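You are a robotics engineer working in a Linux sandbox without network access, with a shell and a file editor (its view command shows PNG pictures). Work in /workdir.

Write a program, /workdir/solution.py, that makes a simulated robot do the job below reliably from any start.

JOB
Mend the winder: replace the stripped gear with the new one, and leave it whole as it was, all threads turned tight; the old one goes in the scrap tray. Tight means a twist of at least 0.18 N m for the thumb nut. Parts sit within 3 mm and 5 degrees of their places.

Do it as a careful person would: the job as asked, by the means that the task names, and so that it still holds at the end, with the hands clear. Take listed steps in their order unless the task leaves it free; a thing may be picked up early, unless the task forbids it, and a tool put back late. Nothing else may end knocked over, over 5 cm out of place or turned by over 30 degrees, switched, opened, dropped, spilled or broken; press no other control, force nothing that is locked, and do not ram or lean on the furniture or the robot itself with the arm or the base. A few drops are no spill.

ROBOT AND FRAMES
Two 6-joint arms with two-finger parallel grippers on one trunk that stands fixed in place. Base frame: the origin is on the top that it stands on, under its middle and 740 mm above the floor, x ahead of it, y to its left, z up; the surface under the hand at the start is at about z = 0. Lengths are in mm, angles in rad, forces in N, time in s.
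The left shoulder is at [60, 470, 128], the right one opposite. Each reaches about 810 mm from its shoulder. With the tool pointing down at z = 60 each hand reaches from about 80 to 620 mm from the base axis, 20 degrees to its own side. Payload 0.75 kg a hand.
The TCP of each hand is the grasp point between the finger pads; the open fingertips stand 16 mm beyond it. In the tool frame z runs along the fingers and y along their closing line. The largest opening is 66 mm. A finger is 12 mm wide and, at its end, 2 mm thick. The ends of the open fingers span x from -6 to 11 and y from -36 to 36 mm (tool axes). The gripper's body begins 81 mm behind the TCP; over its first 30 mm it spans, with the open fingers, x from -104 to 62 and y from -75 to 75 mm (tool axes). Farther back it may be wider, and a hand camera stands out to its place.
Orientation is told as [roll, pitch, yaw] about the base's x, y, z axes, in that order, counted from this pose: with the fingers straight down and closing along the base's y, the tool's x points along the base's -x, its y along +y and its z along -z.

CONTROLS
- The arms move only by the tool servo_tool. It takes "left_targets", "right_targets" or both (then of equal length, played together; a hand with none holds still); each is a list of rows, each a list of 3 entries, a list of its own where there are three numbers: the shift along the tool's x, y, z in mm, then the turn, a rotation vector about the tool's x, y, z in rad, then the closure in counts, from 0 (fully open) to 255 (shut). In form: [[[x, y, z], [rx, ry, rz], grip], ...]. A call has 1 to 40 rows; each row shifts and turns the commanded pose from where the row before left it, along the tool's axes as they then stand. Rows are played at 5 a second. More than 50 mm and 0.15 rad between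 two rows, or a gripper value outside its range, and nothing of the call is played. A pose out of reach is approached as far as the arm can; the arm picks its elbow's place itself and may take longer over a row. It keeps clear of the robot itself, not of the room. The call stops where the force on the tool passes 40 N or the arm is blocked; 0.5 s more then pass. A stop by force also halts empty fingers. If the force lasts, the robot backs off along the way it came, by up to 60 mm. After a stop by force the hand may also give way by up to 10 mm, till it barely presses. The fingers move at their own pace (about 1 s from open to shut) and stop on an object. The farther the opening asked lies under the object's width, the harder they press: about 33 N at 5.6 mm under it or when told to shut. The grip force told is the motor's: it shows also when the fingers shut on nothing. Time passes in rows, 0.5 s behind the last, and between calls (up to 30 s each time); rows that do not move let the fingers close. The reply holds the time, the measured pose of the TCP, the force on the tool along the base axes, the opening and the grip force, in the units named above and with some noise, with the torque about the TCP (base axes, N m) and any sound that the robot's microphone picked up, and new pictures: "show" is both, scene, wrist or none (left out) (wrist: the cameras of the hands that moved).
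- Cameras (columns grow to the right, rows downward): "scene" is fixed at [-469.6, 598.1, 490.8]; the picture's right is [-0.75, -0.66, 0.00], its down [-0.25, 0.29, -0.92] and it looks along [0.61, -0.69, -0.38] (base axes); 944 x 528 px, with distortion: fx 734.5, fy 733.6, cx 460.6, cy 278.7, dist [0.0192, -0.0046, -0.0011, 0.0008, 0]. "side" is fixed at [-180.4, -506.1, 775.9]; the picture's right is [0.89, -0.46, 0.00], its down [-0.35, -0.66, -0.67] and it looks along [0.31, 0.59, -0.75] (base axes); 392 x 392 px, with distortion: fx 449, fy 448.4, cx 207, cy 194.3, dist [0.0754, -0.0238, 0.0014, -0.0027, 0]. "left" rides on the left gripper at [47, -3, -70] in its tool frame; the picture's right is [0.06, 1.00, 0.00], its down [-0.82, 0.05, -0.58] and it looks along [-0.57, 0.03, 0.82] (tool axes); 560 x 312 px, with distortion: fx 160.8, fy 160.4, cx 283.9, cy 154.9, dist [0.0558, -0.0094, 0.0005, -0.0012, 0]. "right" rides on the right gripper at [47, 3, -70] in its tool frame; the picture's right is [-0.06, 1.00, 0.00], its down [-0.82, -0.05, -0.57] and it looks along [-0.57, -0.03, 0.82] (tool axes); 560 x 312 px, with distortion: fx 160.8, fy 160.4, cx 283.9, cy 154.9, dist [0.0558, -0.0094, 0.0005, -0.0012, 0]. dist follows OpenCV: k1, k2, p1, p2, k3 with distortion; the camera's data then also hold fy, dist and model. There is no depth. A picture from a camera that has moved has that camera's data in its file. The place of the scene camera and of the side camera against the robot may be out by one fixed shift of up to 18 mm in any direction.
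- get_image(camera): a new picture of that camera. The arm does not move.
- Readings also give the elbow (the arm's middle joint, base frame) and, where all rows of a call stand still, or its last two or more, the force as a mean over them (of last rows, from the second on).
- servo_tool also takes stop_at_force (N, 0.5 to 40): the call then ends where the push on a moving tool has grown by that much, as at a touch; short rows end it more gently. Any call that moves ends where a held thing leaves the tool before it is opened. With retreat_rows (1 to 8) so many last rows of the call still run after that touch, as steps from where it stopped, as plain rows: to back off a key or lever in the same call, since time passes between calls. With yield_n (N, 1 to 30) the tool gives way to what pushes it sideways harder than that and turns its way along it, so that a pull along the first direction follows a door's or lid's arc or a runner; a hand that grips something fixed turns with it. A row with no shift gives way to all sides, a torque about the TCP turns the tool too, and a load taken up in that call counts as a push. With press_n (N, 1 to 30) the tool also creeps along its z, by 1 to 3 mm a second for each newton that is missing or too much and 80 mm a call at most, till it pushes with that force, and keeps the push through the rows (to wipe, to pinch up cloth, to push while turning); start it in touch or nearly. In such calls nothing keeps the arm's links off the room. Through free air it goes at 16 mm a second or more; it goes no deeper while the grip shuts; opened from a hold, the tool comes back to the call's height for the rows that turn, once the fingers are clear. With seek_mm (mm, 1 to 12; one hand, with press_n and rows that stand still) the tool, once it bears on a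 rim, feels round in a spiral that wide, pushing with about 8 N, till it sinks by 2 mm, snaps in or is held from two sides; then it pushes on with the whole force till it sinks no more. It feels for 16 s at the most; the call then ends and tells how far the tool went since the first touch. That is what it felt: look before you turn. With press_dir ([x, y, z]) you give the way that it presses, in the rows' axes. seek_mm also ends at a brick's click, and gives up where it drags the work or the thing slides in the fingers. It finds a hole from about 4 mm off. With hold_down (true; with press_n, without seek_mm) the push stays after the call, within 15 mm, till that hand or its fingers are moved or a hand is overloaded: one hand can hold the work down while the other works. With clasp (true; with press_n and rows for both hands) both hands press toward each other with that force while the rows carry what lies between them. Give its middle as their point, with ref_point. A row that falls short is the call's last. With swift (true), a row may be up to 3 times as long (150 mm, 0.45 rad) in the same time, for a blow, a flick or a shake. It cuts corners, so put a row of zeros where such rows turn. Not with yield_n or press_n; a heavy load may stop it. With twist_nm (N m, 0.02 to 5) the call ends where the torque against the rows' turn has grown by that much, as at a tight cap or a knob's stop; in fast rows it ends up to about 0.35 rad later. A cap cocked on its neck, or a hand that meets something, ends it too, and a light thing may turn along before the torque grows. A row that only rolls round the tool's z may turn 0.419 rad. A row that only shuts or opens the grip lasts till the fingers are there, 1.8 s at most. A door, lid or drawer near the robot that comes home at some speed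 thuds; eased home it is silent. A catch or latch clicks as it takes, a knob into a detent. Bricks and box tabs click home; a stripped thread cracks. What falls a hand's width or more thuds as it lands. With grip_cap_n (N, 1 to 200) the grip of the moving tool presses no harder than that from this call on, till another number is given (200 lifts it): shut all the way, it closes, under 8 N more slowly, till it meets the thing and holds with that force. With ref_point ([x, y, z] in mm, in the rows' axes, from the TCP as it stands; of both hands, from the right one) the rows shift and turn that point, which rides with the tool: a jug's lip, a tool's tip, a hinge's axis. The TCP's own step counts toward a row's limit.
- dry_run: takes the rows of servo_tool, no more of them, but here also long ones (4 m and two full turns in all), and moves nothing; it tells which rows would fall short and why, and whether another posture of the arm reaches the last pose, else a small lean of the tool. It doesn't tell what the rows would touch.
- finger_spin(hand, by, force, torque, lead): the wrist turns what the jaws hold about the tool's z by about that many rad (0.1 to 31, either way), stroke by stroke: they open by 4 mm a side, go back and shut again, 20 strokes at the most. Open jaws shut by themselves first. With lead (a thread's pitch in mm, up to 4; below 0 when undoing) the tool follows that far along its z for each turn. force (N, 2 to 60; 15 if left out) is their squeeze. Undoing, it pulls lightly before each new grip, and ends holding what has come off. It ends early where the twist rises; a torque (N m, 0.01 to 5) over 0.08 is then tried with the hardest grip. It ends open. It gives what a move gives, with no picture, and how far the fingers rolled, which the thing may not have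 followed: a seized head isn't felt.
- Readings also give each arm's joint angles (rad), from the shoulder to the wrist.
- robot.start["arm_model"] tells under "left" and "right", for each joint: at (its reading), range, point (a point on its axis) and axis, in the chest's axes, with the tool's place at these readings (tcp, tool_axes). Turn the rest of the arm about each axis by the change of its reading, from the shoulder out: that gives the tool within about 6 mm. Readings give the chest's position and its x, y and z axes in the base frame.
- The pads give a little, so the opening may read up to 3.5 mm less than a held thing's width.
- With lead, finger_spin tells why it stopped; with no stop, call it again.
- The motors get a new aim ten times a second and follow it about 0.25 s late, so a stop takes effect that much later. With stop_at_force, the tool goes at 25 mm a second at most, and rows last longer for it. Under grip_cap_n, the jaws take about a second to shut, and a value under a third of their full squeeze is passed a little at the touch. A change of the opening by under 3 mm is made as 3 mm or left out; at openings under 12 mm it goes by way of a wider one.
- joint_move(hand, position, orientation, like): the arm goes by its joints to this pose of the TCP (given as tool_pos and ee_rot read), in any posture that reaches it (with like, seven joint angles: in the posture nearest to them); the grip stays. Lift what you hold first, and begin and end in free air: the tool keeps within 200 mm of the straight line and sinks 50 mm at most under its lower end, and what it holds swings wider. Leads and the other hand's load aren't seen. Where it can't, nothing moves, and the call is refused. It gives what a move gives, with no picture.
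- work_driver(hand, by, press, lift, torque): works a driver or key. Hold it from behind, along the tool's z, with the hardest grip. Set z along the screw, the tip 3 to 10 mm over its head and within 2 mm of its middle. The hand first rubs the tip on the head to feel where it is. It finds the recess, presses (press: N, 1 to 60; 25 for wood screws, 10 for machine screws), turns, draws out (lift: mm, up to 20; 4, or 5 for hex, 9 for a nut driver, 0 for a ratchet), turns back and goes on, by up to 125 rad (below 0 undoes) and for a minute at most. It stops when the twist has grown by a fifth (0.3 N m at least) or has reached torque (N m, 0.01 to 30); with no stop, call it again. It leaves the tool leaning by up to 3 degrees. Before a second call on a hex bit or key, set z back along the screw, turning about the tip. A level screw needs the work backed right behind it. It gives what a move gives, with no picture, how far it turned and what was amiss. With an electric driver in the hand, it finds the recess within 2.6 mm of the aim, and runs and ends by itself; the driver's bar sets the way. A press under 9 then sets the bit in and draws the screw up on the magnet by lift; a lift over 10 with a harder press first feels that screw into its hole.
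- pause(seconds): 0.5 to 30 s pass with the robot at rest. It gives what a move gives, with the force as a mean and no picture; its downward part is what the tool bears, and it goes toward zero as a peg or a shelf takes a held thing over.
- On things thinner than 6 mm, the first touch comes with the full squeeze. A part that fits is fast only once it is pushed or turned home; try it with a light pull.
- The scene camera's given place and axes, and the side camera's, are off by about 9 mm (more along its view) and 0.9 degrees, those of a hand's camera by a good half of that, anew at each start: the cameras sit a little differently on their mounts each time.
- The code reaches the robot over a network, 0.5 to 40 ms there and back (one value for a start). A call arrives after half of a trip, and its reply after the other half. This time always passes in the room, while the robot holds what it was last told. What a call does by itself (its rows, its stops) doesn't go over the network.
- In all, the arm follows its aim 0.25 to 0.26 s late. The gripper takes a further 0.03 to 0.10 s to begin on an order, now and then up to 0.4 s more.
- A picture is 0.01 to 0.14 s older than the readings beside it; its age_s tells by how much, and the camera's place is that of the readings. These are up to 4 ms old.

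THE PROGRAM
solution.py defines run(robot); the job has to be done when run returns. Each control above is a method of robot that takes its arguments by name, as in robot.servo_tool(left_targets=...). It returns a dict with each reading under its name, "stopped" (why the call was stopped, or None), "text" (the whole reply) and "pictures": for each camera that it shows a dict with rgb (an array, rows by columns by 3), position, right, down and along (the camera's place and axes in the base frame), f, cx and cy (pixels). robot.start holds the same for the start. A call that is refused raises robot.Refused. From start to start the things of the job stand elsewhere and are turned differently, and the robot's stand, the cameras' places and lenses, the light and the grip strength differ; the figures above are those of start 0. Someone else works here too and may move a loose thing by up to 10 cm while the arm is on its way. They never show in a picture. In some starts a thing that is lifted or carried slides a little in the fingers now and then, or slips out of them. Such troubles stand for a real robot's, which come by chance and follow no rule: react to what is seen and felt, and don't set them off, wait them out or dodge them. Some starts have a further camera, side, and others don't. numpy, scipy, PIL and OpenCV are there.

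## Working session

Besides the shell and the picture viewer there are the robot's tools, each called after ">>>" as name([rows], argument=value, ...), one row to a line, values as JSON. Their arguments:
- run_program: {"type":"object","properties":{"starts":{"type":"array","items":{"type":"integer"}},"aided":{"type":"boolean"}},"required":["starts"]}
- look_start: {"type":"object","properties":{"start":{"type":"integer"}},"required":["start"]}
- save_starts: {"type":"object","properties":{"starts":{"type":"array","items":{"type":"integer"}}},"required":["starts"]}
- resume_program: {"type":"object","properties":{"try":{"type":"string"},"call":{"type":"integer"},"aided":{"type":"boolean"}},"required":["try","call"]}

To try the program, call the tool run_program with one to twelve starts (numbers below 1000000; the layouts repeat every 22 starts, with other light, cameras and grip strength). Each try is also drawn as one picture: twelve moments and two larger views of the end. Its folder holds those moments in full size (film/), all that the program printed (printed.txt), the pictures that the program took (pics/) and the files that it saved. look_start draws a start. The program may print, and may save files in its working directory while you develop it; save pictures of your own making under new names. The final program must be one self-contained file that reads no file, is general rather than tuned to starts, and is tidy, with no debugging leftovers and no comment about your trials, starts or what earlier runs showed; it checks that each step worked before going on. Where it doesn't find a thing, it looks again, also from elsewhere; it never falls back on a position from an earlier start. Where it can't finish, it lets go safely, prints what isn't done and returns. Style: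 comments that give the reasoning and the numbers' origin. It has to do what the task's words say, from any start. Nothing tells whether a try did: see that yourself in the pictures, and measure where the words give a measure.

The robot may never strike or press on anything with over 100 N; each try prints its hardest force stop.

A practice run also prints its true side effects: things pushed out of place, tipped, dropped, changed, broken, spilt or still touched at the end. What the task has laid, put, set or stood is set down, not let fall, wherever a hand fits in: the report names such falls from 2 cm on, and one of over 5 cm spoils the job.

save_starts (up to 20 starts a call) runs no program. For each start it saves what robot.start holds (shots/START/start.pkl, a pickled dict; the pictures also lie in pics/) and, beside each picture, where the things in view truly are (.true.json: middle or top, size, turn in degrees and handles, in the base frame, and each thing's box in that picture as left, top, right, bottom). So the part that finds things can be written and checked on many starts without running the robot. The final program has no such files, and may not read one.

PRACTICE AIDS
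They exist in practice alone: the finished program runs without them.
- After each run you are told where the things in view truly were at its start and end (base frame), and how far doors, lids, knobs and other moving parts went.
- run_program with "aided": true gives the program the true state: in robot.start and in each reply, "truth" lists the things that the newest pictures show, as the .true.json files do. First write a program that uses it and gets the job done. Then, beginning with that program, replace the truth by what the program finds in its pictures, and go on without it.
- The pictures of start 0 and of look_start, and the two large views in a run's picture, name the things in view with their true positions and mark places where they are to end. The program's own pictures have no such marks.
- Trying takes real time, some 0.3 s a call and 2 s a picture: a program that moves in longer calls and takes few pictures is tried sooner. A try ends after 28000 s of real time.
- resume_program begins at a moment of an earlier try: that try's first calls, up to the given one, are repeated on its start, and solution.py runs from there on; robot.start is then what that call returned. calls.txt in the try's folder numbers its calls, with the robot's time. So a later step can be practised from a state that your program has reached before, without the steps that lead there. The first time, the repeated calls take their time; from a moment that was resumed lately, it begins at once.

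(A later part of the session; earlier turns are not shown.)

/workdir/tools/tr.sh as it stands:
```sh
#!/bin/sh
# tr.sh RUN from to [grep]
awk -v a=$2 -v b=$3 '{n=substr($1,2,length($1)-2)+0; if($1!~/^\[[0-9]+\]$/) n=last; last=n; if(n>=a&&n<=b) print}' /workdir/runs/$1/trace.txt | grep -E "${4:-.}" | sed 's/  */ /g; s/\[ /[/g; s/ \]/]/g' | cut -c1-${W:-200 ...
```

```bash
cd /workdir && cat src/j_steps.py
```

```text
# ---------------------------------------------------------------- the job

TIGHT = 0.27  # N m beyond what free turning takes: 0.18 is asked for, the rest covers the noise
THREAD_END = 66  # the nut's foot leaves the thread here, six turns above its seat


class Job(Hands):
    """The steps of the repair. Each can be begun again from whatever a mishap has left."""

    def survey(self):
        scene = self.scene
        if scene.frame.pose is None:
            self.find_winder()
        if scene.leaflet.pose is None and self.ready:
            self.search(scene.leaflet)  # only to keep clear of it; the job can go on without
        for arm in self.arms:
            self.calibrate(arm)
            if arm is self.ready[0]:
                scene.base = arm.ends(arm.state)[0]
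        self.need(scene.tray)
        self.need(scene.new_gear)

    def bring_new_gear_near(self):
        """If no arm reaches both the new gear and the stud, pass it on while the table is still empty."""
        gear = self.scene.new_gear
        if self.arm.held is not gear:
            self.need(gear)
            if any(spans(arm, gear, gear.pose) and spans(arm, gear, raised(gear.home, 20)) for arm in self.ready):
                return
        self.hand_over(gear)

    def take_off(self, part):
        if self.arm.held is not part:
            self.need(part)
            if not part.on_shaft(part.pose) and part.pose[2, 3] < 6:
                return  # it has come to lie on the table by itself
        self.fetch(part)
        self.lay_aside()

    def pick_up(self, part):
        if part is self.scene.nut and part.on_shaft(part.pose):
            self.unscrew()
        else:
            super().pick_up(part)

    def scrap_old_gear(self):
        scene = self.scene
        gear, tray = scene.old_gear, scene.tray

        def spot():
            return choose_turn(scene, self.arm, turns_of(gear, raised(tray.pose, TRAY_FLOOR)))

        self.need(tray)
        self.fetch(gear, raised(tray.pose, TRAY_FLOOR))
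        for _ in range(3):  # the tray may be moved meanwhile
            expected = tray.pose
            self.travel(raised(spot(), 70) @ inverse(self.arm.grasp))
            self.sight(tray)
            if apart(expected, tray.pose) < 10:
                break
        self.set_down(spot())
        self.sight(tray)
        if apart(gear.pose, tray.pose) > 25 or gear.pose[2, 3] > tray.pose[2, 3] + TRAY_FLOOR + 6:
            raise Mishap("the stripped gear does not lie in the tray")

    def put_on(self, part):
        """Slip a part over its shaft, turn it as it belongs, and measure that it sits."""
        self.fetch(part, part.home)
        arm = self.arm
        arm.sounds.clear()
        self.slip_on(choose_turn(self.scene, arm, turns_of(part, part.home)), part.home[2, 3])
        part.snapped = "snap" in arm.sounds
        if part is self.scene.crank:  # let go, it would lean towards its knob and turn
            self.snap(part)
        for _ in range(2 * bool(part.period)):
            self.look()
            askew = wrap(yaw_of(arm.load()), part.period)
            if abs(askew) < 0.02:
                break
            arm.roll(-askew)
        self.let_go()
        self.check_seat(part, 3)

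    def sits(self, part, height):
        """Of the 5 degrees that are allowed, 2 are left for the error of the measurement."""
        return part.pose is not None and part.on_shaft(part.pose) and part.pose[2, 3] < part.home[2, 3] + height \
            and not (part.period and abs(wrap(yaw_of(part.pose), part.period)) > np.radians(3))

    def check_seat(self, part, height):
        if not self.sits(part, height):
            raise Mishap(f"the {part.name} does not sit right")
        if part.snapped or part is self.scene.cover:
            part.pose, part.landmark = part.home @ upright(0, 0, 0, yaw_of(part.pose)), True

    def snap(self, part):
        """Push until a snap is heard. Stay under the robot's stop at 40 N, and give up if the pads slide."""
        arm, start = self.arm, self.arm.hand()[2, 3]
        for _ in range(25):
            if part.snapped or arm.force[2] > 37 or arm.hand()[2, 3] < start - 7:
                break
            arm.press(1.8 if arm.force[2] < 28 else 0.9)
            part.snapped = "snap" in arm.sounds

    def push_from_above(self, part):
        """Snap a part home with the shut fingertips, which cannot slide as the pads do."""
        arm, tips = self.arm, (4, 0, 16)
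        arm.open(0)
        arm.sounds.clear()
        top = raised(part.home, part.pose[2, 3] - part.home[2, 3] + part.hub_top)[:3, 3]
        goal = hand_at(*top, yaw_of(arm.hand())) @ pose(-np.array(tips))
        arm.move(raised(goal, 25))
        for tries in range(3):
            arm.move(raised(goal, 10), step=8, show=True)
            self.look()
            arm.move(raised(goal, 3), step=3)
            arm.touch(12)
            miss = (apply(arm.hand(), tips) - top) * [1, 1, 0]
            if np.linalg.norm(miss) < 1.3:  # a push off its middle would cock it
                break
            goal = pose(-miss) @ goal
        part.snapped = "snap" in arm.sounds
        self.snap(part)
        arm.relax()
        arm.move(raised(goal, 15), step=5, learn=False)
        arm.open(part.opening)
        arm.move(raised(goal, 40), step=10, show=True)
        self.sight(part)

    def push_on(self, part):
        """Fit the crank or the cone, which are push fits."""
        if not self.sits(part, 3):
            self.put_on(part)
        if not part.snapped:
            self.push_from_above(part)
        if not part.snapped:
            raise Mishap(f"the {part.name} has not snapped home")
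        self.check_seat(part, 2)

    # ------------------------------------------------------------ the thumb nut

    def grip_for_stroke(self, way):
        """Roll the open hand back and grip the nut for a stroke (way 1 undoes). Gives the grasp."""
        arm, nut = self.arm, self.scene.nut
        arm.roll(arm.roll_left(-way), step=0.4, show=True)
        self.sight(nut)
        if not nut.on_shaft(nut.pose):
            raise Mishap("the thumb nut is not on its stud")
        arm.settle(hand_at(0, 0, nut.pose[2, 3] + nut.tips + 16, yaw_of(arm.hand())), (0.8, 1.2, 0.02), tries=4)
        return self.shut_on(nut)

    def comes_along(self):
        """Pull lightly, with about 10 N. Tells whether the gripped nut follows."""
        arm, before = self.arm, self.arm.hand()
        arm.move(raised(before, 8), step=4, learn=False)
        if arm.hand()[2, 3] > before[2, 3] + 4.5:
            return True
        arm.relax()
        return False

    def unscrew(self):
        arm, nut = self.arm, self.scene.nut
        nut.landmark = False
        for _ in range(16):
            grasp, stroke = self.grip_for_stroke(1), arm.roll_left(1)
            arm.roll(stroke)
            nut.pose = raised(nut.pose, THREAD_PITCH * stroke / (2 * np.pi))
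            if nut.pose[2, 3] > THREAD_END - 1.5 and self.comes_along():
                return self.lift(nut, grasp)
            arm.move_fingers(nut.opening)
        raise Mishap("the thumb nut does not come off")

    def start_thread(self):
        """Set the nut on the stud and give it one long stroke, after which it must hold."""
        nut = self.scene.nut
        self.fetch(nut, nut.home)
        arm = self.arm
        hand = hand_at(0, 0, THREAD_END + nut.tips + 16, yaw_of(self.scene.base))
        yaw = yaw_of(hand) + arm.roll_left(1, arm.joints_for(hand)) + yaw_of(arm.load()) - yaw_of(arm.hand())
        self.slip_on(upright(0, 0, THREAD_END, yaw), THREAD_END)
        stroke = arm.roll_left(-1)
        arm.roll(stroke, twist_nm=0.25)
        if self.comes_along():
            raise Mishap("the thumb nut has not caught the thread")
        nut.pose = nut.last_seen = upright(0, 0, THREAD_END + THREAD_PITCH * stroke / (2 * np.pi))
        arm.held = None
        arm.move_fingers(nut.opening)

    def screw_on(self):
        nut = self.scene.nut
        if self.arm.held is not nut:
            self.need(nut)
        if nut.pose is not None and nut.on_shaft(nut.pose) and nut.pose[2, 3] < THREAD_END - 1:
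            self.approach(nut)
        else:
            self.start_thread()
        arm = self.arm
        for _ in range(16):
            self.grip_for_stroke(-1)
            arm.roll(-0.15)
            running = arm.torque[2]
            # A stop by torque comes a quarter of a second late, so the last turns are slow.
            step = 0.08 if nut.pose[2, 3] < nut.home[2, 3] + 1.8 else 0.3
            seated = not arm.roll(arm.roll_left(-1) + 0.4, step, twist_nm=0.15, may_stop=True)
            tight = seated and self.tighten(running)
            arm.move_fingers(nut.opening)
            if seated:
                arm.sync()
            if tight:
                arm.move(backed(arm.hand(), HOVER), step=15, show=True)
                self.sight(nut)
                return self.check_seat(nut, 2)
        raise Mishap("the thumb nut does not get tight")

    def tighten(self, running):
        """Turn on in small steps, each 0.1 to 0.2 N m against the soft wrist, until the twist is there."""
        for _ in range(15):
            self.arm.roll(-0.015)
            if self.arm.torque[2] - running > TIGHT:
                return True
        return False

    # ------------------------------------------------------------ the whole

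    def steps(self):
        scene = self.scene
        steps = [("finding the winder and the parts", self.survey),
                 ("bringing the new gear within reach", self.bring_new_gear_near)]
        steps += [(f"taking the {part.name} off", partial(self.take_off, part)) for part in scene.outer[::-1]]
        return steps + [("putting the stripped gear in the tray", self.scrap_old_gear),
                        ("fitting the new gear", partial(self.put_on, scene.new_gear)),
                        ("fitting the cover", partial(self.put_on, scene.cover)),
                        ("screwing the thumb nut tight", self.screw_on),
                        ("fitting the crank", partial(self.push_on, scene.crank)),
                        ("fitting the yarn cone", partial(self.push_on, scene.cone)),
                        ("taking the hands away", self.rest)]

    def attempt(self, name, step):
        for tries in range(7):
            try:
                if tries:
                    self.recover()
                return step()
            except (Mishap, self.robot.Refused) as mishap:
                print(f"While {name}: {mishap}.")
        raise Failure("it went wrong too often")

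    def give_up(self):
        """Set down what is held and take the hand away, as far as that can still be done."""
        def put_away():
            self.recover()
            if self.arm.held:
                self.lay_aside()

        for action in (put_away, lambda: self.arm.held and self.set_free(), self.rest):
            try:
                action()
            except (Mishap, Failure, self.robot.Refused) as mishap:
                print(f"While giving up: {mishap}.")

    def set_free(self):
        """Let go of a part that cannot be brought to a free place, once something carries it."""
        self.arm.touch(self.arm.load()[2, 3])
        self.let_go()


def run(robot):
    job = Job(robot)
    steps = job.steps()
    for index, (name, step) in enumerate(steps):
        try:
            job.attempt(name, step)
        except Failure as failure:
            job.give_up()
            print(f"Stopped, as {failure}. Not done: {'; '.join(name for name, _ in steps[index:])}.")
            return
    print("The winder is mended.")
```

>>> run_program(starts=[0,5,10,13], aided=true)

```text
start 0: the program ran to its end; ended at 90 s after 47 calls; force stops 5, the hardest at 40 N; side effects: none; picture: runs/019_start0/film.png
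truly, at the start (base frame, mm): drive gear middle [135.0, 60.0, 47.0], turned -90.0 degrees; cone gear middle [135.0, -45.0, 44.0], turned -90.0 degrees; new gear middle [46.0, -242.0, 11.0], turned 80.0 degrees; gear cover middle [135.0, 15.0, 37.0], turned -90.0 degrees; thumb nut middle [135.0, 0.0, 65.0], turned -90.0 degrees; crank middle [135.0, 81.0, 88.0], turned -90.0 degrees; yarn cone middle [135.0, -45.0, 99.0], turned -90.0 degrees; winder scrap top [130.0, 290.0, 4.0], turned -90.0 degrees; leaflet middle [390.0, 130.0, 133.0], turned -86.0 degrees; scrap tray middle [130.0, 290.0, 11.0], turned -90.0 degrees; yarn cake middle [500.0, -400.0, 30.0], turned -180.0 degrees
truly, at the end (base frame, mm): drive gear middle [135.0, 60.0, 47.0], turned -90.0 degrees; cone gear middle [135.0, -45.0, 44.0], turned -91.0 degrees; new gear middle [46.0, -242.0, 11.0], turned 80.0 degrees; gear cover middle [135.0, 15.0, 37.0], turned -90.0 degrees; thumb nut middle [135.0, 0.0, 65.0], turned -90.0 degrees; crank middle [135.0, 81.0, 88.0], turned -90.0 degrees; yarn cone middle [135.0, -45.0, 100.0], turned -91.0 degrees; winder scrap top [130.0, 290.0, 4.0], turned -90.0 degrees; leaflet middle [390.0, 130.0, 133.0], turned -86.0 degrees; yarn cake middle [465.0, -505.0, 30.0], turned -180.0 degrees; yarn cake middle [500.0, -400.0, 30.0], turned -180.0 degrees; scrap tray middle [130.0, 290.0, 11.0], turned -90.0 degrees; yarn cake middle [500.0, -610.0, 30.0], turned -180.0 degrees
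[24] While taking the yarn cone off: stopped in row 1 (left hand): the force on the tool passed its limit at 40 N (the readings are from after the stop); the commanded pose is now the measured one.
[27] While taking the yarn cone off: stopped in row 1 (left hand): the force on the tool passed its limit at 40 N (the readings are from after the stop); the commanded pose is now the measured one.
[30] While taking the yarn cone off: stopped in row 1 (left hand): the force on the tool passed its limit at 40 N (the readings are from after the stop); the commanded pose is now the measured one.
[32] While taking the yarn cone off: stopped in row 6 (left hand): the force on the tool passed its limit at 40 N (the readings are from after the stop); the commanded pose is now the measured one.
[34] While taking the yarn cone off: stopped in row 6 (left hand): the force on the tool passed its limit at 40 N (the readings are from after the stop); the commanded pose is now the measured one.
[42] While taking the yarn cone off: no clear way leads there.
[43] While taking the yarn cone off: a pose is out of reach.
[44] While giving up: a pose is out of reach.
[47] While giving up: a pose is out of reach.
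[47] While giving up: no clear way leads there.
[47] Stopped, as it went wrong too often. Not done: taking the yarn cone off; taking the crank off; taking the thumb nut off; taking the cover off; putting the stripped gear in the tray; fitting the new gear; fitting the cover; screwing the thumb nut tight; fitting the crank; fitting the yarn cone; taking the hands away.

start 5: the program ran to its end; ended at 421 s after 215 calls; force stops 0; side effects: none; picture: runs/019_start5/film.png
truly, at the start (base frame, mm): drive gear middle [235.0, 160.0, 47.0], turned -90.0 degrees; cone gear middle [235.0, 55.0, 44.0], turned -90.0 degrees; new gear middle [307.0, -101.0, 11.0], turned -74.0 degrees; gear cover middle [235.0, 115.0, 37.0], turned -90.0 degrees; thumb nut middle [235.0, 100.0, 65.0], turned -90.0 degrees; crank middle [235.0, 181.0, 88.0], turned -90.0 degrees; yarn cone middle [235.0, 55.0, 99.0], turned -90.0 degrees; winder scrap top [230.0, 390.0, 4.0], turned -90.0 degrees; scrap tray middle [230.0, 390.0, 11.0], turned -90.0 degrees; leaflet middle [535.0, 228.0, 133.0], turned -79.0 degrees; yarn cake middle [565.0, -405.0, 30.0], turned -180.0 degrees; yarn cake middle [600.0, -510.0, 30.0], turned -180.0 degrees
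truly, at the end (base frame, mm): drive gear middle [235.0, 160.0, 47.0], turned -90.0 degrees; cone gear middle [235.0, 55.0, 44.0], turned -90.0 degrees; new gear middle [235.0, 100.0, 29.0], turned -52.0 degrees; gear cover middle [236.0, 115.0, 37.0], turned -90.0 degrees; thumb nut middle [152.0, 61.0, 6.0], turned -12.0 degrees; crank middle [211.0, 270.0, 20.0], turned 1.0 degrees; yarn cone middle [124.0, -57.0, 41.0], turned -90.0 degrees; winder scrap top [230.0, 390.0, 4.0], turned -90.0 degrees; scrap tray middle [230.0, 390.0, 11.0], turned -90.0 degrees; yarn cake middle [565.0, -405.0, 30.0], turned -180.0 degrees; yarn cake middle [600.0, -510.0, 30.0], turned -180.0 degrees; leaflet middle [535.0, 228.0, 133.0], turned -79.0 degrees; yarn cake middle [600.0, -300.0, 30.0], turned -180.0 degrees
[200] While screwing the thumb nut tight: no hand can get at the thumb nut.
[202] While screwing the thumb nut tight: no hand can get at the thumb nut.
[204] While screwing the thumb nut tight: no hand can get at the thumb nut.
[206] While screwing the thumb nut tight: no hand can get at the thumb nut.
[208] While screwing the thumb nut tight: no hand can get at the thumb nut.
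[210] While screwing the thumb nut tight: no hand can get at the thumb nut.
[212] While screwing the thumb nut tight: no hand can get at the thumb nut.
[215] Stopped, as it went wrong too often. Not done: screwing the thumb nut tight; fitting the crank; fitting the yarn cone; taking the hands away.

start 10: the program ran to its end; ended at 263 s after 118 calls; force stops 0; side effects: none; picture: runs/019_start10/film.png
truly, at the start (base frame, mm): drive gear middle [235.0, 160.0, 47.0], turned -90.0 degrees; cone gear middle [235.0, 55.0, 44.0], turned -90.0 degrees; new gear middle [83.0, 199.0, 11.0], turned 103.0 degrees; gear cover middle [235.0, 115.0, 37.0], turned -90.0 degrees; thumb nut middle [235.0, 100.0, 65.0], turned -90.0 degrees; crank middle [235.0, 181.0, 88.0], turned -90.0 degrees; yarn cone middle [235.0, 55.0, 99.0], turned -90.0 degrees; winder scrap top [230.0, 390.0, 4.0], turned -90.0 degrees; leaflet middle [417.0, 214.0, 133.0], turned -90.0 degrees; scrap tray middle [230.0, 390.0, 11.0], turned -90.0 degrees; yarn cake middle [565.0, -405.0, 30.0], turned -180.0 degrees; yarn cake middle [600.0, -510.0, 30.0], turned -180.0 degrees
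truly, at the end (base frame, mm): drive gear middle [235.0, 160.0, 47.0], turned -90.0 degrees; cone gear middle [235.0, 55.0, 44.0], turned -90.0 degrees; new gear middle [83.0, 199.0, 11.0], turned 103.0 degrees; gear cover middle [235.0, 115.0, 37.0], turned -90.0 degrees; thumb nut middle [235.0, 100.0, 72.0], turned -51.0 degrees; crank middle [145.0, 282.0, 20.0], turned -90.0 degrees; yarn cone middle [139.0, -73.0, 41.0], turned -90.0 degrees; winder scrap top [230.0, 390.0, 4.0], turned -90.0 degrees; scrap tray middle [230.0, 390.0, 11.0], turned -90.0 degrees; leaflet middle [417.0, 214.0, 133.0], turned -90.0 degrees; yarn cake middle [565.0, -405.0, 30.0], turned -180.0 degrees; yarn cake middle [600.0, -510.0, 30.0], turned -180.0 degrees
[91] While taking the thumb nut off: no clear way leads there.
[93] While taking the thumb nut off: no clear way leads there.
[95] While taking the thumb nut off: no clear way leads there.
[97] While taking the thumb nut off: no clear way leads there.
[99] While taking the thumb nut off: no clear way leads there.
[101] While taking the thumb nut off: no clear way leads there.
[103] While taking the thumb nut off: no clear way leads there.
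[105] While giving up: no clear way leads there.
[117] While giving up: the thumb nut is not where it was.
[118] Stopped, as it went wrong too often. Not done: taking the thumb nut off; taking the cover off; putting the stripped gear in the tray; fitting the new gear; fitting the cover; screwing the thumb nut tight; fitting the crank; fitting the yarn cone; taking the hands away.

start 13: the program ran to its end; ended at 426 s after 229 calls; force stops 1, the hardest at 40 N; side effects: winder nut is still touched; picture: runs/019_start13/film.png
truly, at the start (base frame, mm): drive gear middle [135.0, 60.0, 47.0], turned -90.0 degrees; cone gear middle [135.0, -45.0, 44.0], turned -90.0 degrees; new gear middle [239.0, -108.0, 11.0], turned -31.0 degrees; gear cover middle [135.0, 15.0, 37.0], turned -90.0 degrees; thumb nut middle [135.0, 0.0, 65.0], turned -90.0 degrees; crank middle [135.0, 81.0, 88.0], turned -90.0 degrees; yarn cone middle [135.0, -45.0, 99.0], turned -90.0 degrees; winder scrap top [130.0, 290.0, 4.0], turned -90.0 degrees; leaflet middle [344.0, 176.0, 133.0], turned -95.0 degrees; scrap tray middle [130.0, 290.0, 11.0], turned -90.0 degrees; yarn cake middle [500.0, -400.0, 30.0], turned 180.0 degrees
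truly, at the end (base frame, mm): drive gear middle [135.0, 60.0, 47.0], turned -90.0 degrees; cone gear middle [135.0, -45.0, 44.0], turned -89.0 degrees; new gear middle [135.0, 0.0, 29.0], turned 109.0 degrees; gear cover middle [135.0, 14.0, 37.0], turned -90.0 degrees; thumb nut middle [135.0, 0.0, 70.0], turned 151.0 degrees; crank middle [198.0, 193.0, 20.0], turned -91.0 degrees; yarn cone middle [124.0, 174.0, 41.0], turned -89.0 degrees; stripped gear middle [128.0, 291.0, 15.0], turned -144.0 degrees; winder scrap top [130.0, 290.0, 4.0], turned -90.0 degrees; leaflet middle [344.0, 176.0, 133.0], turned -95.0 degrees; scrap tray middle [130.0, 290.0, 11.0], turned -90.0 degrees; yarn cake middle [465.0, -505.0, 30.0], turned 180.0 degrees; yarn cake middle [500.0, -400.0, 30.0], turned 180.0 degrees; yarn cake middle [500.0, -610.0, 30.0], turned 180.0 degrees
[194] While screwing the thumb nut tight: stopped in row 1 (left hand): the force on the tool passed its limit at 40 N (the readings are from after the stop); the commanded pose is now the measured one.
[229] Traceback (most recent call last):
  File "solution.py", line 1972, in run
    try: (globals().get('main') or _run)(Spy(robot))
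         ~~~~~~~~~~~~~~~~~~~~~~~~~~~~~~~^^^^^^^^^^^^
  File "solution.py", line 1867, in run
    job.attempt(name, step)
    ~~~~~~~~~~~^^^^^^^^^^^^
  File "solution.py", line 1925, in g
    t0=time.process_time(); r=f(*a,**k); CPU[name]=CPU.get(name,0)+time.process_time()-t0
                              ~^^^^^^^^
  File "solution.py", line 1838, in attempt
    return step()
  File "solution.py", line 1799, in screw_on
    seated = not arm.roll(arm.roll_left(-1) + 0.4, step, twist_nm=0.15, may_stop=True)
                 ~~~~~~~~^^^^^^^^^^^^^^^^^^^^^^^^^^^^^^^^^^^^^^^^^^^^^^^^^^^^^^^^^^^^^
  File "solution.py", line 1926, in g
    if after: after(r,*a,**k)
              ~~~~~^^^^^^^^^^
TypeError: <lambda>() takes 3 positional arguments but 4 were given
```

```bash
cd /workdir && cat src/e_arm.py
```

```text
# ---------------------------------------------------------------- arms

LEVERS = np.array([1, 1, 1, 100, 100, 100.0])  # makes turns comparable with shifts, in mm
STILL = [[0, 0, 0], [0, 0, 0]]


class Mishap(Exception):
    """Something did not go as planned; the step can be tried again."""


class Failure(Exception):
    """The job cannot be finished."""


class Chain:
    """Kinematics of one arm in the base frame, from the robot's own arm model."""

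    JOINTS = [0, 1, 3, 4, 5, 6]  # the third joint of the model is a dummy

    def __init__(self, start, side):
        model = start["arm_model"][side]
        chest = pose(start["chest position"], np.array(start["chest axes"]).T)
        self.at = np.array(model["at"])[self.JOINTS]
        self.limits = np.array(model["range"])[self.JOINTS]
        self.axes = unit(np.array(model["axis"])[self.JOINTS]) @ chest[:3, :3].T
        self.points = apply(chest, np.array(model["point"])[self.JOINTS])
        axes = Rotation.from_matrix(np.array(model["tool_axes"]).T).as_matrix()
        self.tool = chest @ pose(model["tcp"], axes)
        self.shoulder = self.points[1]
        self.roll_sign = -np.sign(self.axes[0, 2])  # the hand's yaw is this times (last - first joint)

    def forward(self, q):
        """The tool's pose and its Jacobian (shift and turn per joint, base axes)."""
        m, axes, points = np.eye(4), [], []
        for axis, point, angle in zip(self.axes, self.points, q - self.at):
            axes.append(m[:3, :3] @ axis)
            points.append(apply(m, point))
            r = rotation(axis * angle)
            m = m @ pose(point - r @ point, r)
        tool, axes = m @ self.tool, np.array(axes)
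        return tool, np.vstack([np.cross(axes, tool[:3, 3] - np.array(points)).T, axes.T])

    def solve(self, goal, q):
        """Joint angles near q that give the pose, or None."""
        for _ in range(25):
            tool, jacobian = self.forward(q)
            error = np.r_[goal[:3, 3] - tool[:3, 3], rotvec(goal[:3, :3] @ tool[:3, :3].T)]
            if np.abs(error * LEVERS).max() < 0.01:
                return q
            step = np.linalg.lstsq(jacobian, error, rcond=None)[0]
            q = q + step * min(1.0, 0.4 / np.abs(step).max())
        return None

    def usual(self, goal):
        """A first guess for a pose: the arm turned towards it, the elbow up."""
        x, y = goal[:2, 3] - self.shoulder[:2]
        swing = -self.roll_sign * np.arctan2(y, x)
        return np.array([swing, 0.4, 1.5, 0, 1.3, wrap(swing + self.roll_sign * yaw_of(goal))])


class Arm:
    """One arm, moved in the world frame by where its fingers truly are.

    The motors' readings are off by a few degrees. A Kalman filter, fed by every
    picture of the winder, keeps these errors in `state`: joint offsets, sag of
    shoulder and elbow, the base's place in the world, the fingers' place on the
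    wrist, and a small rest that holds only nearby.
    """

    OFFSETS, SAG, BASE, TOOL, REST = slice(0, 6), slice(6, 8), slice(8, 11), slice(11, 17), slice(17, 23)
    REST_SPREAD = spread([0.5] * 3, [0.002] * 3)
    ROLL_LIMIT = 2.75  # of the last joint, well inside its range
    JERK = np.array([1.0, 1.5, 1.5, 1.2, 1.2, 1.5]) / 1000  # scatter of where each joint stops, rad

    def __init__(self, robot, side):
        self.robot, self.side = robot, side
        self.chain = Chain(robot.start, side)
        self.base = np.eye(4)  # first guess of the base frame's pose in the world
        self.state = np.zeros(23)
        self.doubt = spread([0.015, 0.02, 0.02, 0.05, 0.04, 0.05], [0.02] * 2, [30, 30, 0.1],
                            [0.8] * 3, [0.004] * 3, [0.5] * 3, [0.002] * 3)
        # Friction holds a joint this far from its aim after a move down or up; refined as it moves.
        self.band = np.array([[-4, 4], [-24, 5], [-12, 8], [-3, 3], [-7, 7], [-6, 5]]) / 1000
        self.grip, self.sounds = 0, []
        self.held = self.grasp = None  # the part in the fingers, and its pose in the tool frame
        self.read(robot.start)
        self.aim, self.fixed_at = self.reading, self.q
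        self.lens = Shot(robot.start["pictures"][side])
        self.mount, _ = find_mount(self.lens, inverse(self.reading) @ self.lens.told, self.width)

    def read(self, reply):
        side = self.side
        self.reply = reply
        turn = Rotation.from_euler("xyz", reply[side + "_ee_rot"]).as_matrix()
        self.reading = pose(reply[side + "_tool_pos"], turn @ DOWN)
        joints = np.array(reply[side + "_joint angles"])[Chain.JOINTS]
        solved = self.chain.solve(self.reading, joints)  # the pose is told more finely than the joints
        self.q = joints if solved is None else solved
        self.width = reply[side + "_gripper_width"]
        self.force = np.array(reply[side + "_ft_force"])
        self.torque = np.array(reply[side + "_ft_torque"])
        if reply.get("heard"):
            self.sounds.append(reply["heard"])

    def picture(self):
        """The hand camera's picture: that of the last move if it brought one."""
        pictures = self.reply.pop("pictures", None) or self.robot.get_image(camera=self.side)["pictures"]
        return Shot(pictures[self.side])

    # ------------------------------------------------------------ where the hand is

    def _bend(self, q, state):
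        """True less read joint angles. Sag grows with the hand's lever about the joint."""
        bend = state[self.OFFSETS].copy()
        bend[1:3] += state[self.SAG] * self.chain.forward(q)[1][2, 1:3] / 400
        return bend

    def ends(self, state):
        """The base frame in the world, and the fingers in the wrist's tool frame."""
        x, y, yaw = state[self.BASE]
        return upright(x, y, 0, yaw) @ self.base, twist(state[self.TOOL] + state[self.REST])

    def hand(self, q=None, state=None):
        q, state = self.q if q is None else q, self.state if state is None else state
        base, tool = self.ends(state)
        return base @ self.chain.forward(q + self._bend(q, state))[0] @ tool

    def load(self):
        """The pose of the held part."""
        return self.hand() @ self.grasp

    def joints_for(self, goal, near=None):
        """The readings at which the hand truly has this pose, or None."""
        base, tool = self.ends(self.state)
        goal = inverse(base) @ goal @ inverse(tool)
        q = self.chain.solve(goal, self.chain.usual(goal) if near is None else near + self._bend(near, self.state))
        if q is None:
            return None
        q = q - self._bend(q - self._bend(q, self.state), self.state)
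        return q if near is not None else np.r_[q[:5], wrap(q[5])]

    def reaches(self, goal, elbow=0.65):
        """Whether the pose is within the joints' ranges with the elbow still bent this much."""
        q = self.joints_for(goal)
        low, high = self.chain.limits.T
        return q is not None and q[2] > elbow and bool(((q > low + 0.05) & (q < high - 0.05)).all())

    def predict(self):
        """The camera's pose, its covariance, and its change with the state (camera axes)."""
        moved = untwist(inverse(self.hand(self.fixed_at)) @ self.hand()) * LEVERS
        keep = np.ones(23)
        keep[self.REST] = np.exp(-np.linalg.norm(moved) / 150 - 0.03)
        self.state, self.fixed_at = self.state * keep, self.q
        self.doubt = self.doubt * np.outer(keep, keep)
        self.doubt[self.REST, self.REST] += (1 - keep[-1] ** 2) * self.REST_SPREAD
        camera = self.hand() @ self.mount
        slope = np.stack([untwist(inverse(camera) @ self.hand(state=self.state + d) @ self.mount) / 1e-5
                          for d in 1e-5 * np.eye(23)], 1)
        return camera, slope @ self.doubt @ slope.T, slope

    def correct(self, shift, before, after, slope):
        """Take in that the camera's pose moved by `shift` and its covariance shrank."""
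        gain = self.doubt @ slope.T @ np.linalg.inv(before)
        self.state = self.state + gain @ shift
        self.doubt = self.doubt - gain @ (before - after) @ gain.T

    # ------------------------------------------------------------ moving

    def holds(self):
        """The pads give by up to 3.5 mm, and a part may sit off their middle."""
        return self.held is not None and self.width > self.held.width - 7

    def send(self, steps, show=False, may_stop=False, **options):
        """Play rows of shift and turn. Tells whether they all ran."""
        for first in range(0, len(steps), 40):
            rows = [step + [self.grip] for step in steps[first:first + 40]]
            last = first + 40 >= len(steps)
            self.read(self.robot.servo_tool(**{self.side + "_targets": rows}, **options,
                                            show="wrist" if show and last else "none"))
            stopped = self.reply["stopped"]
            if stopped:
                self.aim = self.reading  # as the robot has it after any stop
            if self.held and not self.holds():
                raise Mishap(f"the {self.held.name} slipped out of the fingers")
            if stopped and not may_stop:
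                raise Mishap(stopped)
            if stopped:
                return False
        return True

    def sync(self):
        """Make the robot aim at where the hand is. After a stop, its aim is known only roughly."""
        self.read(self.robot.joint_move(hand=self.side, position=self.reply[self.side + "_tool_pos"],
                                        orientation=self.reply[self.side + "_ee_rot"],
                                        like=self.reply[self.side + "_joint angles"]))
        self.aim = self.reading

    def play(self, aims, rest=1, **options):
        """Aim the motors at these joint angles, one set a row, then wait for `rest` rows."""
        steps = []
        for q in aims:
            goal = self.chain.forward(q)[0]
            change = untwist(inverse(self.aim) @ goal)
            parts = int(max(np.linalg.norm(change[:3]) / 48, np.linalg.norm(change[3:]) / 0.148)) + 1
            for left in range(parts, 0, -1):
                step = untwist(inverse(self.aim) @ goal) / left
                steps.append([step[:3].tolist(), step[3:].tolist()])
                self.aim = self.aim @ twist(step)
        return self.send(steps + [STILL] * rest, **options)

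    def line(self, start, goal, step):
        """Poses along a straight line, easing in and out, turning the way that the wrist allows."""
        ends = [self.joints_for(m) for m in (start, goal)]
        if any(q is None for q in ends):
            raise Mishap("a pose is out of reach")
        allowed = self.chain.roll_sign * ((ends[1] - ends[0]) @ [-1, 0, 0, 0, 0, 1])
        swing = allowed + wrap(yaw_of(goal) - yaw_of(start) - allowed)
        shift = goal[:3, 3] - start[:3, 3]
        lean = rotvec(start[:3, :3].T @ rotation((0, 0, -swing)) @ goal[:3, :3])
        n = int(max(np.linalg.norm(shift) / step, np.hypot(swing, np.linalg.norm(lean)) / 0.12)) + 1
        pace = np.minimum(1, 0.5 + 0.5 * np.minimum(np.arange(n + 1), np.arange(n + 1)[::-1]))
        return [pose(start[:3, 3] + shift * f, rotation((0, 0, swing * f)) @ start[:3, :3] @ rotation(lean * f))
                for f in np.cumsum(pace)[int(n == 1):] / pace.sum()]

    def follow(self, track, learn=True, **options):
        """Run the joints along the track, each aimed ahead by what its friction holds back."""
        steps = np.diff(track, axis=0)
        way = np.sign(steps) * (np.abs(steps) * len(steps) > 0.001)
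        middle, half = self.band.mean(1), np.diff(self.band, axis=1)[:, 0] / 2
        aims = np.vstack([track[0] + middle + 0.7 * half * way[0], track[1:] + middle + half * way])
        done = self.play(aims, **options)
        if done and learn:
            for j in np.flatnonzero(way[-1]):
                side = int(way[-1, j] > 0)
                miss = np.clip(track[-1, j] - self.q[j], -0.015, 0.015)
                self.band[j, side] += 0.5 * miss
                self.band[j, 1 - side] += 0.15 * miss
                self.band[j] = np.sort(self.band[j])
        return done

    def move(self, *goals, step=30, **options):
        """Go through the poses in straight lines, `step` mm a row."""
        here, track = self.hand(), [self.q]
        for goal in goals:
            for between in self.line(here, goal, step):
                track.append(self.joints_for(between, track[-1]))
                if track[-1] is None:
                    raise Mishap("a pose is out of reach")
            here = goal
        return self.follow(np.array(track), **options)

    def settle(self, goal, within, tip=(0, 0, 0), tries=5):
        """Nudge the hand until the point `tip` (tool frame) is where `goal` has it.

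        `within` bounds the miss sideways, in height and in angle. Small misses are
        left to the light joints, as the shoulder jerks by millimetres when it starts.
        Returns the last miss as a share of these bounds.
        """
        scale = np.repeat(within, (2, 1, 3))

        def miss(q):
            hand = self.hand(q)
            return np.r_[apply(goal, tip) - apply(hand, tip), rotvec(goal[:3, :3] @ hand[:3, :3].T)] / scale

        for left in range(tries, -1, -1):
            error = miss(self.q)
            worst = max(np.hypot(*error[:2]), abs(error[2]), np.linalg.norm(error[3:]))
            if worst < 1 or not left:
                return worst
            slope = np.stack([(error - miss(self.q + d)) / 1e-4 for d in 1e-4 * np.eye(6)], 1)
            choices = []
            for use in map(np.array, itertools.product((True, False), repeat=6)):
                if use.any():
                    change = np.zeros(6)
                    change[use] = np.linalg.lstsq(slope[:, use], error, rcond=None)[0]
                    scatter = ((slope * self.JERK)[:, use] ** 2).sum()
                    choices.append((((error - slope @ change) ** 2).sum() + scatter, change))
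            self.follow(np.array([self.q, self.q + min(choices, key=lambda c: c[0])[1]]), rest=0)

    def relax(self):
        """Stop pressing: aim each joint at the middle of its friction."""
        self.play([self.q + self.band.mean(1)], rest=0)

    def roll(self, angle, step=0.3, **options):
        """Turn the last joint alone; counter-clockwise from above if the angle is positive."""
        rows = int(abs(angle) / step) + 1
        self.aim = self.aim @ upright(0, 0, 0, -angle)
        return self.send([[[0, 0, 0], [0, 0, -angle / rows]]] * rows, **options)

    def roll_left(self, way, q=None):
        """The angle by which the hand can still turn counter-clockwise (way 1) or clockwise (way -1)."""
        return way * self.ROLL_LIMIT - self.chain.roll_sign * (self.q if q is None else q)[5]

    def press(self, depth, **options):
        """Aim deeper along the fingers, or back. Against something fixed, each mm gives 1.5 to 8 N."""
        self.aim = backed(self.aim, -depth)
        return self.send([[[0, 0, depth], [0, 0, 0]]], **options)

    def touch(self, depth):
        """Feel downwards until the hand bears on something, by this depth at most.

        Friction alone reads as 4 to 7 N on the way down, and lets the hand trail by some mm.
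        """
        limit, start = np.clip(self.force[2], 6, 9) + 5, self.hand()[2, 3]
        for gone in np.arange(2.5, depth + 2.5, 2.5):
            self.press(2.5)
            if self.force[2] > limit or start - self.hand()[2, 3] < gone - 9:
                break

    def seek(self):
        """Let the robot feel round for the bore."""
        self.send([STILL] * 3, may_stop=True, press_n=8, seek_mm=4)
        self.sync()

    def open(self, width):
        """Set the opening in mm; the fingers go there with the next move."""
        self.grip = int(np.clip(round(255 * (1 - width / 66)), 0, 255))

    def move_fingers(self, width, **options):
        self.open(width)
        self.send([STILL], **options)
```

```bash
cd /workdir && W=220 tools/tr.sh 019_start0 12 34; cat tools/dev.py
```

```text
[12] move 1 miss [-0.5 -0.7 -1.5] hand [-12. 20.9 198.5] yaw -0.81 w 66.0 F [-1.9 -20.7 -6.9] Tz 0.04
[12] fix r True 0.83/707 hand [-13.2 20.1 197.6] yaw -0.80 moved [-1.2 -0.7 -0.9] 0.2deg
[12] ===== bringing the new gear within reach t=39
[12] ===== taking the yarn cone off t=39
[13] move 1 miss [-1.2 1.1 0.6] hand [157.3 -472.8 320.6] yaw -0.01 w 66.0 F [-9. 0.5 -10.] Tz 0.02
[14] move 1 miss [-0. -0.3 -1.6] hand [2. -45.3 181.4] yaw -0.00 w 52.0 F [-3.3 24.6 -7.8] Tz -0.02
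[14] fix l True 0.83/740 hand [2.1 -44.5 181.2] yaw -0.00 moved [0.1 0.8 -0.2] 0.1deg
[15] move 1 miss [0.1 -0.3 -4.1] hand [2.1 -45.3 141.9] yaw 0.00 w 52.0 F [4.7 -26.4 4.6] Tz -0.02
[15] fix l True 0.82/681 hand [2. -45.6 141.5] yaw 0.00 moved [-0.1 -0.3 -0.3] 0.1deg
[16] settle 0.9 hand [1.8 -44.1 144.2] yaw -0.00 w 52.0 F [1.6 -11.3 -2.6] Tz 0.03
[17] move 1 miss [-0.6 -0.4 -1.3] hand [1.4 -45.4 126.7] yaw 0.00 w 52.0 F [4.2 -25.3 2.9] Tz 0.02
[17] fix l True 0.80/641 hand [1.2 -45.2 126.7] yaw 0.00 moved [-0.1 0.1 0.1] 0.1deg
[20] settle 0.6 hand [2.4 -44.7 127.5] yaw 0.00 w 52.0 F [0.4 -1.2 -1.7] Tz -0.03
[21] fingers 0 gf 32.7 hand [2.2 -45.5 130.8] yaw 0.00 w 30.8 F [-1.7 15.6 -6.2] Tz 0.02
[22] move 1 miss [-0.1 -0.3 -16.6] hand [2.1 -45.8 142.3] yaw 0.00 w 30.8 F [-3.7 27.2 -22.5] Tz 0.00 load [-0.2 -43.7 69.5]
[23] press -4 hand [2. -45.7 142.4] yaw 0.00 w 30.8 F [-5.4 27.3 -25.3] Tz -0.01 load [-0.4 -43.2 69.6]
[24] > stopped in row 1 (left hand): the force on the tool passed its limit at 40 N (the readings are from after the stop); the commanded pose is now the measured one
[24] PRINT While taking the yarn cone off: stopped in row 1 (left hand): the force on the tool passed its limit at 40 N (the readings are from after the stop); the commanded pose is now the measured one.
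[25] sync hand [2.3 -45.9 139.] yaw 0.00 w 30.8 F [1.5 -2.7 5.3] Tz 0.00 load [-0.3 -42.4 66.3]
[26] move 1 miss [0.1 -0.4 -15.9] hand [2.4 -46.3 142.9] yaw 0.00 w 30.8 F [-5.6 29. -22.1] Tz -0.01 load [-0.3 -41.3 70.2]
[27] > stopped in row 1 (left hand): the force on the tool passed its limit at 40 N (the readings are from after the stop); the commanded pose is now the measured one
[27] PRINT While taking the yarn cone off: stopped in row 1 (left hand): the force on the tool passed its limit at 40 N (the readings are from after the stop); the commanded pose is now the measured one.
[28] sync hand [2.6 -46.8 138.4] yaw 0.00 w 31.1 F [1.1 -4.9 5.3] Tz -0.03 load [-0.2 -40.9 65.8]
[29] move 1 miss [0.2 -1.9 -15.8] hand [2.7 -48.8 142.8] yaw 0.00 w 31.1 F [-4.4 30.8 -23.7] Tz -0.03 load [-0.3 -41.2 70.4]
[30] > stopped in row 1 (left hand): the force on the tool passed its limit at 40 N (the readings are from after the stop); the commanded pose is now the measured one
[30] PRINT While taking the yarn cone off: stopped in row 1 (left hand): the force on the tool passed its limit at 40 N (the readings are from after the stop); the commanded pose is now the measured one.
[31] sync hand [2.6 -48.9 139.2] yaw -0.00 w 31.1 F [-1.6 10.9 1.9] Tz -0.02 load [-0.5 -40.7 66.8]
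[32] > stopped in row 6 (left hand): the force on the tool passed its limit at 40 N (the readings are from after the stop); the commanded pose is now the measured one
[32] PRINT While taking the yarn cone off: stopped in row 6 (left hand): the force on the tool passed its limit at 40 N (the readings are from after the stop); the commanded pose is now the measured one.
[33] sync hand [2.5 -49.7 139.7] yaw -0.00 w 31.5 F [-0.7 4.6 5.3] Tz -0.01 load [-1. -39.2 67.6]
[34] > stopped in row 6 (left hand): the force on the tool passed its limit at 40 N (the readings are from after the stop); the commanded pose is now the measured one
[34] PRINT While taking the yarn cone off: stopped in row 6 (left hand): the force on the tool passed its limit at 40 N (the readings are from after the stop); the commanded pose is now the measured one.


# ======== development harness ========
import pickle, time, sys, io, traceback, gzip
np.set_printoptions(precision=2, suppress=True, linewidth=200)
LOG=[]; RESUME=None; QUIET=[False]; GUARD=False; TRACE=[]; STOP_AFTER=None; JOB=[]
def pack(o):
    o=dict(o)
    if o.get('pictures'): o['pictures']={c:dict(p,rgb=cv2.imencode('.png',p['rgb'])[1]) for c,p in o['pictures'].items()}
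    return o
def unpack(o):
    o=dict(o)
    if o.get('pictures'): o['pictures']={c:dict(p,rgb=cv2.imdecode(p['rgb'],1) if p['rgb'].ndim<3 else p['rgb']) for c,p in o['pictures'].items()}
    return o
class Spy:
    def __init__(s,robot):
        s._r=robot; s._old=pickle.load(open('/workdir/runs/%s/log.pkl'%RESUME[0],'rb'))[:RESUME[1]+1] if RESUME else []
        s.start=unpack(s._old[0]['out']) if s._old else robot.start; s.Refused=robot.Refused; s.truth={}; s._see(s.start); LOG.append(dict(name='start',out=pack(s.start),args={})); QUIET[0]=bool(s._old)
    def _see(s,o):
        for t in o.get('truth',[]): s.truth[t['name']]=dict(t,call=len(LOG))
    def __getattr__(s,n):
        def f(*a,**k):
            i=len(LOG)
            if i<len(s._old):
                e=s._old[i]; o=unpack(e['out']); assert e['name']==n,('replay',i,n,e['name'])
                for h in('left_targets','right_targets'):
                    if h in k:
                        d=np.abs(np.sum([r[0] for r in k[h]],0)-np.sum([r[0] for r in e['args'][h]],0)).max()
                        if d>.3: TRACE.append('replay differs %d %.1f'%(i,d))
            else:
                QUIET[0]=False
                try: o=getattr(s._r,n)(*a,**k)
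                except s.Refused as e: say('REFUSED',n,e); raise
            s._see(o); LOG.append(dict(name=n,args=k,out=pack(o)))
            for l in o['text'].split('\n'):
                if l and not l.startswith(('t:','left','right','chest','taken','stops so far')): say('  >',l[:300])
            return o
        return f
def say(*a):
    b=io.StringIO(); print(f'[{len(LOG)-1}]',*a,file=b,end=''); TRACE.append(b.getvalue())
def note(**k): LOG[-1].setdefault('notes',[]).append(k)
def brief(m): return 'None' if m is None else '%s yaw %.1f tilt %.1f'%(m[:3,3].round(1),np.degrees(yaw_of(m)),np.degrees(tilt_of(m)))
NAMES={'cover':'gear cover'}
def truth_of(thing):
    j=JOB[0]; T=j.robot.truth; t=T.get(NAMES.get(thing.name,thing.name))
    if not t or t['call']!=len(LOG)-1 or 'centre' not in t: return ''
    if len(JOB)<2: JOB.append(np.r_[[x for x in LOG[0]['out']['truth'] if x['name']=='thumb nut'][0]['centre'][:2],0])
    return '| TRUE %s yaw %.0f tilt %.0f z %s'%(np.array(t['centre'])-JOB[1],wrap(t['yaw']+90,360),t['tilt'],t['foot_top_z'])
def wrapm(cls,name,after=None,before=None):
    f=getattr(cls,name) if cls else globals()[name]
    def g(*a,**k):
        if before: before(*a,**k)
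        t0=time.process_time(); r=f(*a,**k); CPU[name]=CPU.get(name,0)+time.process_time()-t0
        if after: after(r,*a,**k)
        return r
    if cls: setattr(cls,name,g)
    else: globals()[name]=g
CPU={}; FIT=[None]; H0=[None]
def _al(r,*a,**k): FIT[0]=r
wrapm(None,'align',_al); wrapm(None,'align_thing',_al)
def _fb(s,arm,*a,**k): H0[0]=arm.hand(); FIT[0]=None
def _fa(r,s,arm,shot,**k):
    h=arm.hand(); f=FIT[0]
    say('fix',arm.side[0],r,'%.2f/%d'%(f.match,f.count) if f else '-','hand',h[:3,3].round(1),'yaw %.2f'%yaw_of(h),'moved',(h[:3,3]-H0[0][:3,3]).round(1),'%.1fdeg'%np.degrees(np.linalg.norm(untwist(inverse(h)@H0[0])[3:])))
    note(camera=shot.camera,hand=h,mount=arm.mount,width=arm.width,side=arm.side,poses={t.name:t.pose for t in s.known()},marks=[t.name for t in s.known() if t.landmark],held=arm.held and arm.held.name,grasp=arm.grasp,base=s.base)
wrapm(Scene,'fix',_fa,_fb)
FITS=[]
wrapm(Scene,'fit',lambda r,*a:FITS.append(r))
def _loc(r,s,arm,shot,t):
    f=max(FITS,key=lambda f:f.match,default=None)
    say('  track',t.name,r,' '.join('%.2f/%d'%(x.match,x.count) for x in FITS),brief(t.pose if r else f and f.pose),truth_of(t))
    if f: note(track=t.name,pose=f.pose,ok=r)
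wrapm(Scene,'locate',_loc,lambda *a:FITS.clear())
wrapm(View,'find',lambda r,s,t,f:say('  find',t.name,[('%.2f'%v,w[:3,3].round().tolist(),round(np.degrees(tilt_of(w)))) for v,w in r[:4]]))
wrapm(Scene,'check_grasp',lambda r,s,arm,shot:(say('  grasp',arm.held.name,'%.2f'%FIT[0].match,'in hand',arm.grasp[:3,3].round(1),'lean',np.degrees(arm.grasp[:2,2]).round(1),'w',arm.width,'load',brief(arm.load()),truth_of(arm.held)),note(track=arm.held.name,pose=arm.load(),ok=True)))
def st(arm): return 'hand %s yaw %.2f w %.1f F %s Tz %.2f'%(arm.hand()[:3,3].round(1),yaw_of(arm.hand()),arm.width,arm.force,arm.torque[2])+(' load %s'%arm.load()[:3,3].round(1) if arm.held else '')
wrapm(Arm,'settle',lambda r,s,g,*a,**k:say('settle %.1f'%r,st(s)))
wrapm(Arm,'move',lambda r,s,*g,**k:say('move',len(g),'miss',(s.hand()[:3,3]-g[-1][:3,3]).round(1),st(s)))
wrapm(Arm,'roll',lambda r,s,a,**k:say('roll %.2f'%a,r,st(s)))
wrapm(Arm,'press',lambda r,s,a,**k:say('press',a,st(s)))
wrapm(Arm,'move_fingers',lambda r,s,a,**k:say('fingers',a,'gf',s.reply[s.side+'_grasp_force'],st(s)))
for n in('choose_grip','choose_route','choose_viewpoint','choose_turn'): wrapm(None,n)
wrapm(None,'choose_spot',lambda r,s,arms,p,*a:say('spot',p.name,brief(r)))
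wrapm(Arm,'seek',lambda r,s:say('seek',st(s)))
wrapm(Arm,'sync',lambda r,s:say('sync',st(s)))
wrapm(Arm,'relax',lambda r,s:say('relax',st(s)))
wrapm(None,'find_mount',lambda r,s,nom,w:say('mount',r[0][:3,3],'%.2f'%r[1]))
class Enough(BaseException): pass
def _step(s,name,step):
    say('=====',name,'t=%.0f'%s.arm.reply['t'])
    if STOP_AFTER and name.startswith(STOP_AFTER): raise Enough
wrapm(Job,'attempt',None,_step)
wrapm(Job,'__init__',None,lambda s,r:JOB.append(s))
_print=print
def print(*a,**k):
    if 'file' not in k: say('PRINT',*a); a=('[%d]'%(len(LOG)-1),)+a
    _print(*a,**k)
_run=run
def run(robot):
    try: (globals().get('main') or _run)(Spy(robot))
    except Enough: pass
    except Exception: print(traceback.format_exc()[-1500:])
    finally:
        say('cpu',{k:round(v,1) for k,v in CPU.items()}); say('band',[a.band.round(3).tolist() for a in JOB[0].arms] if JOB else '')
        pickle.dump(LOG,open('log.pkl','wb')); open('trace.txt','w').write('\n'.join(TRACE)+'\n')
```

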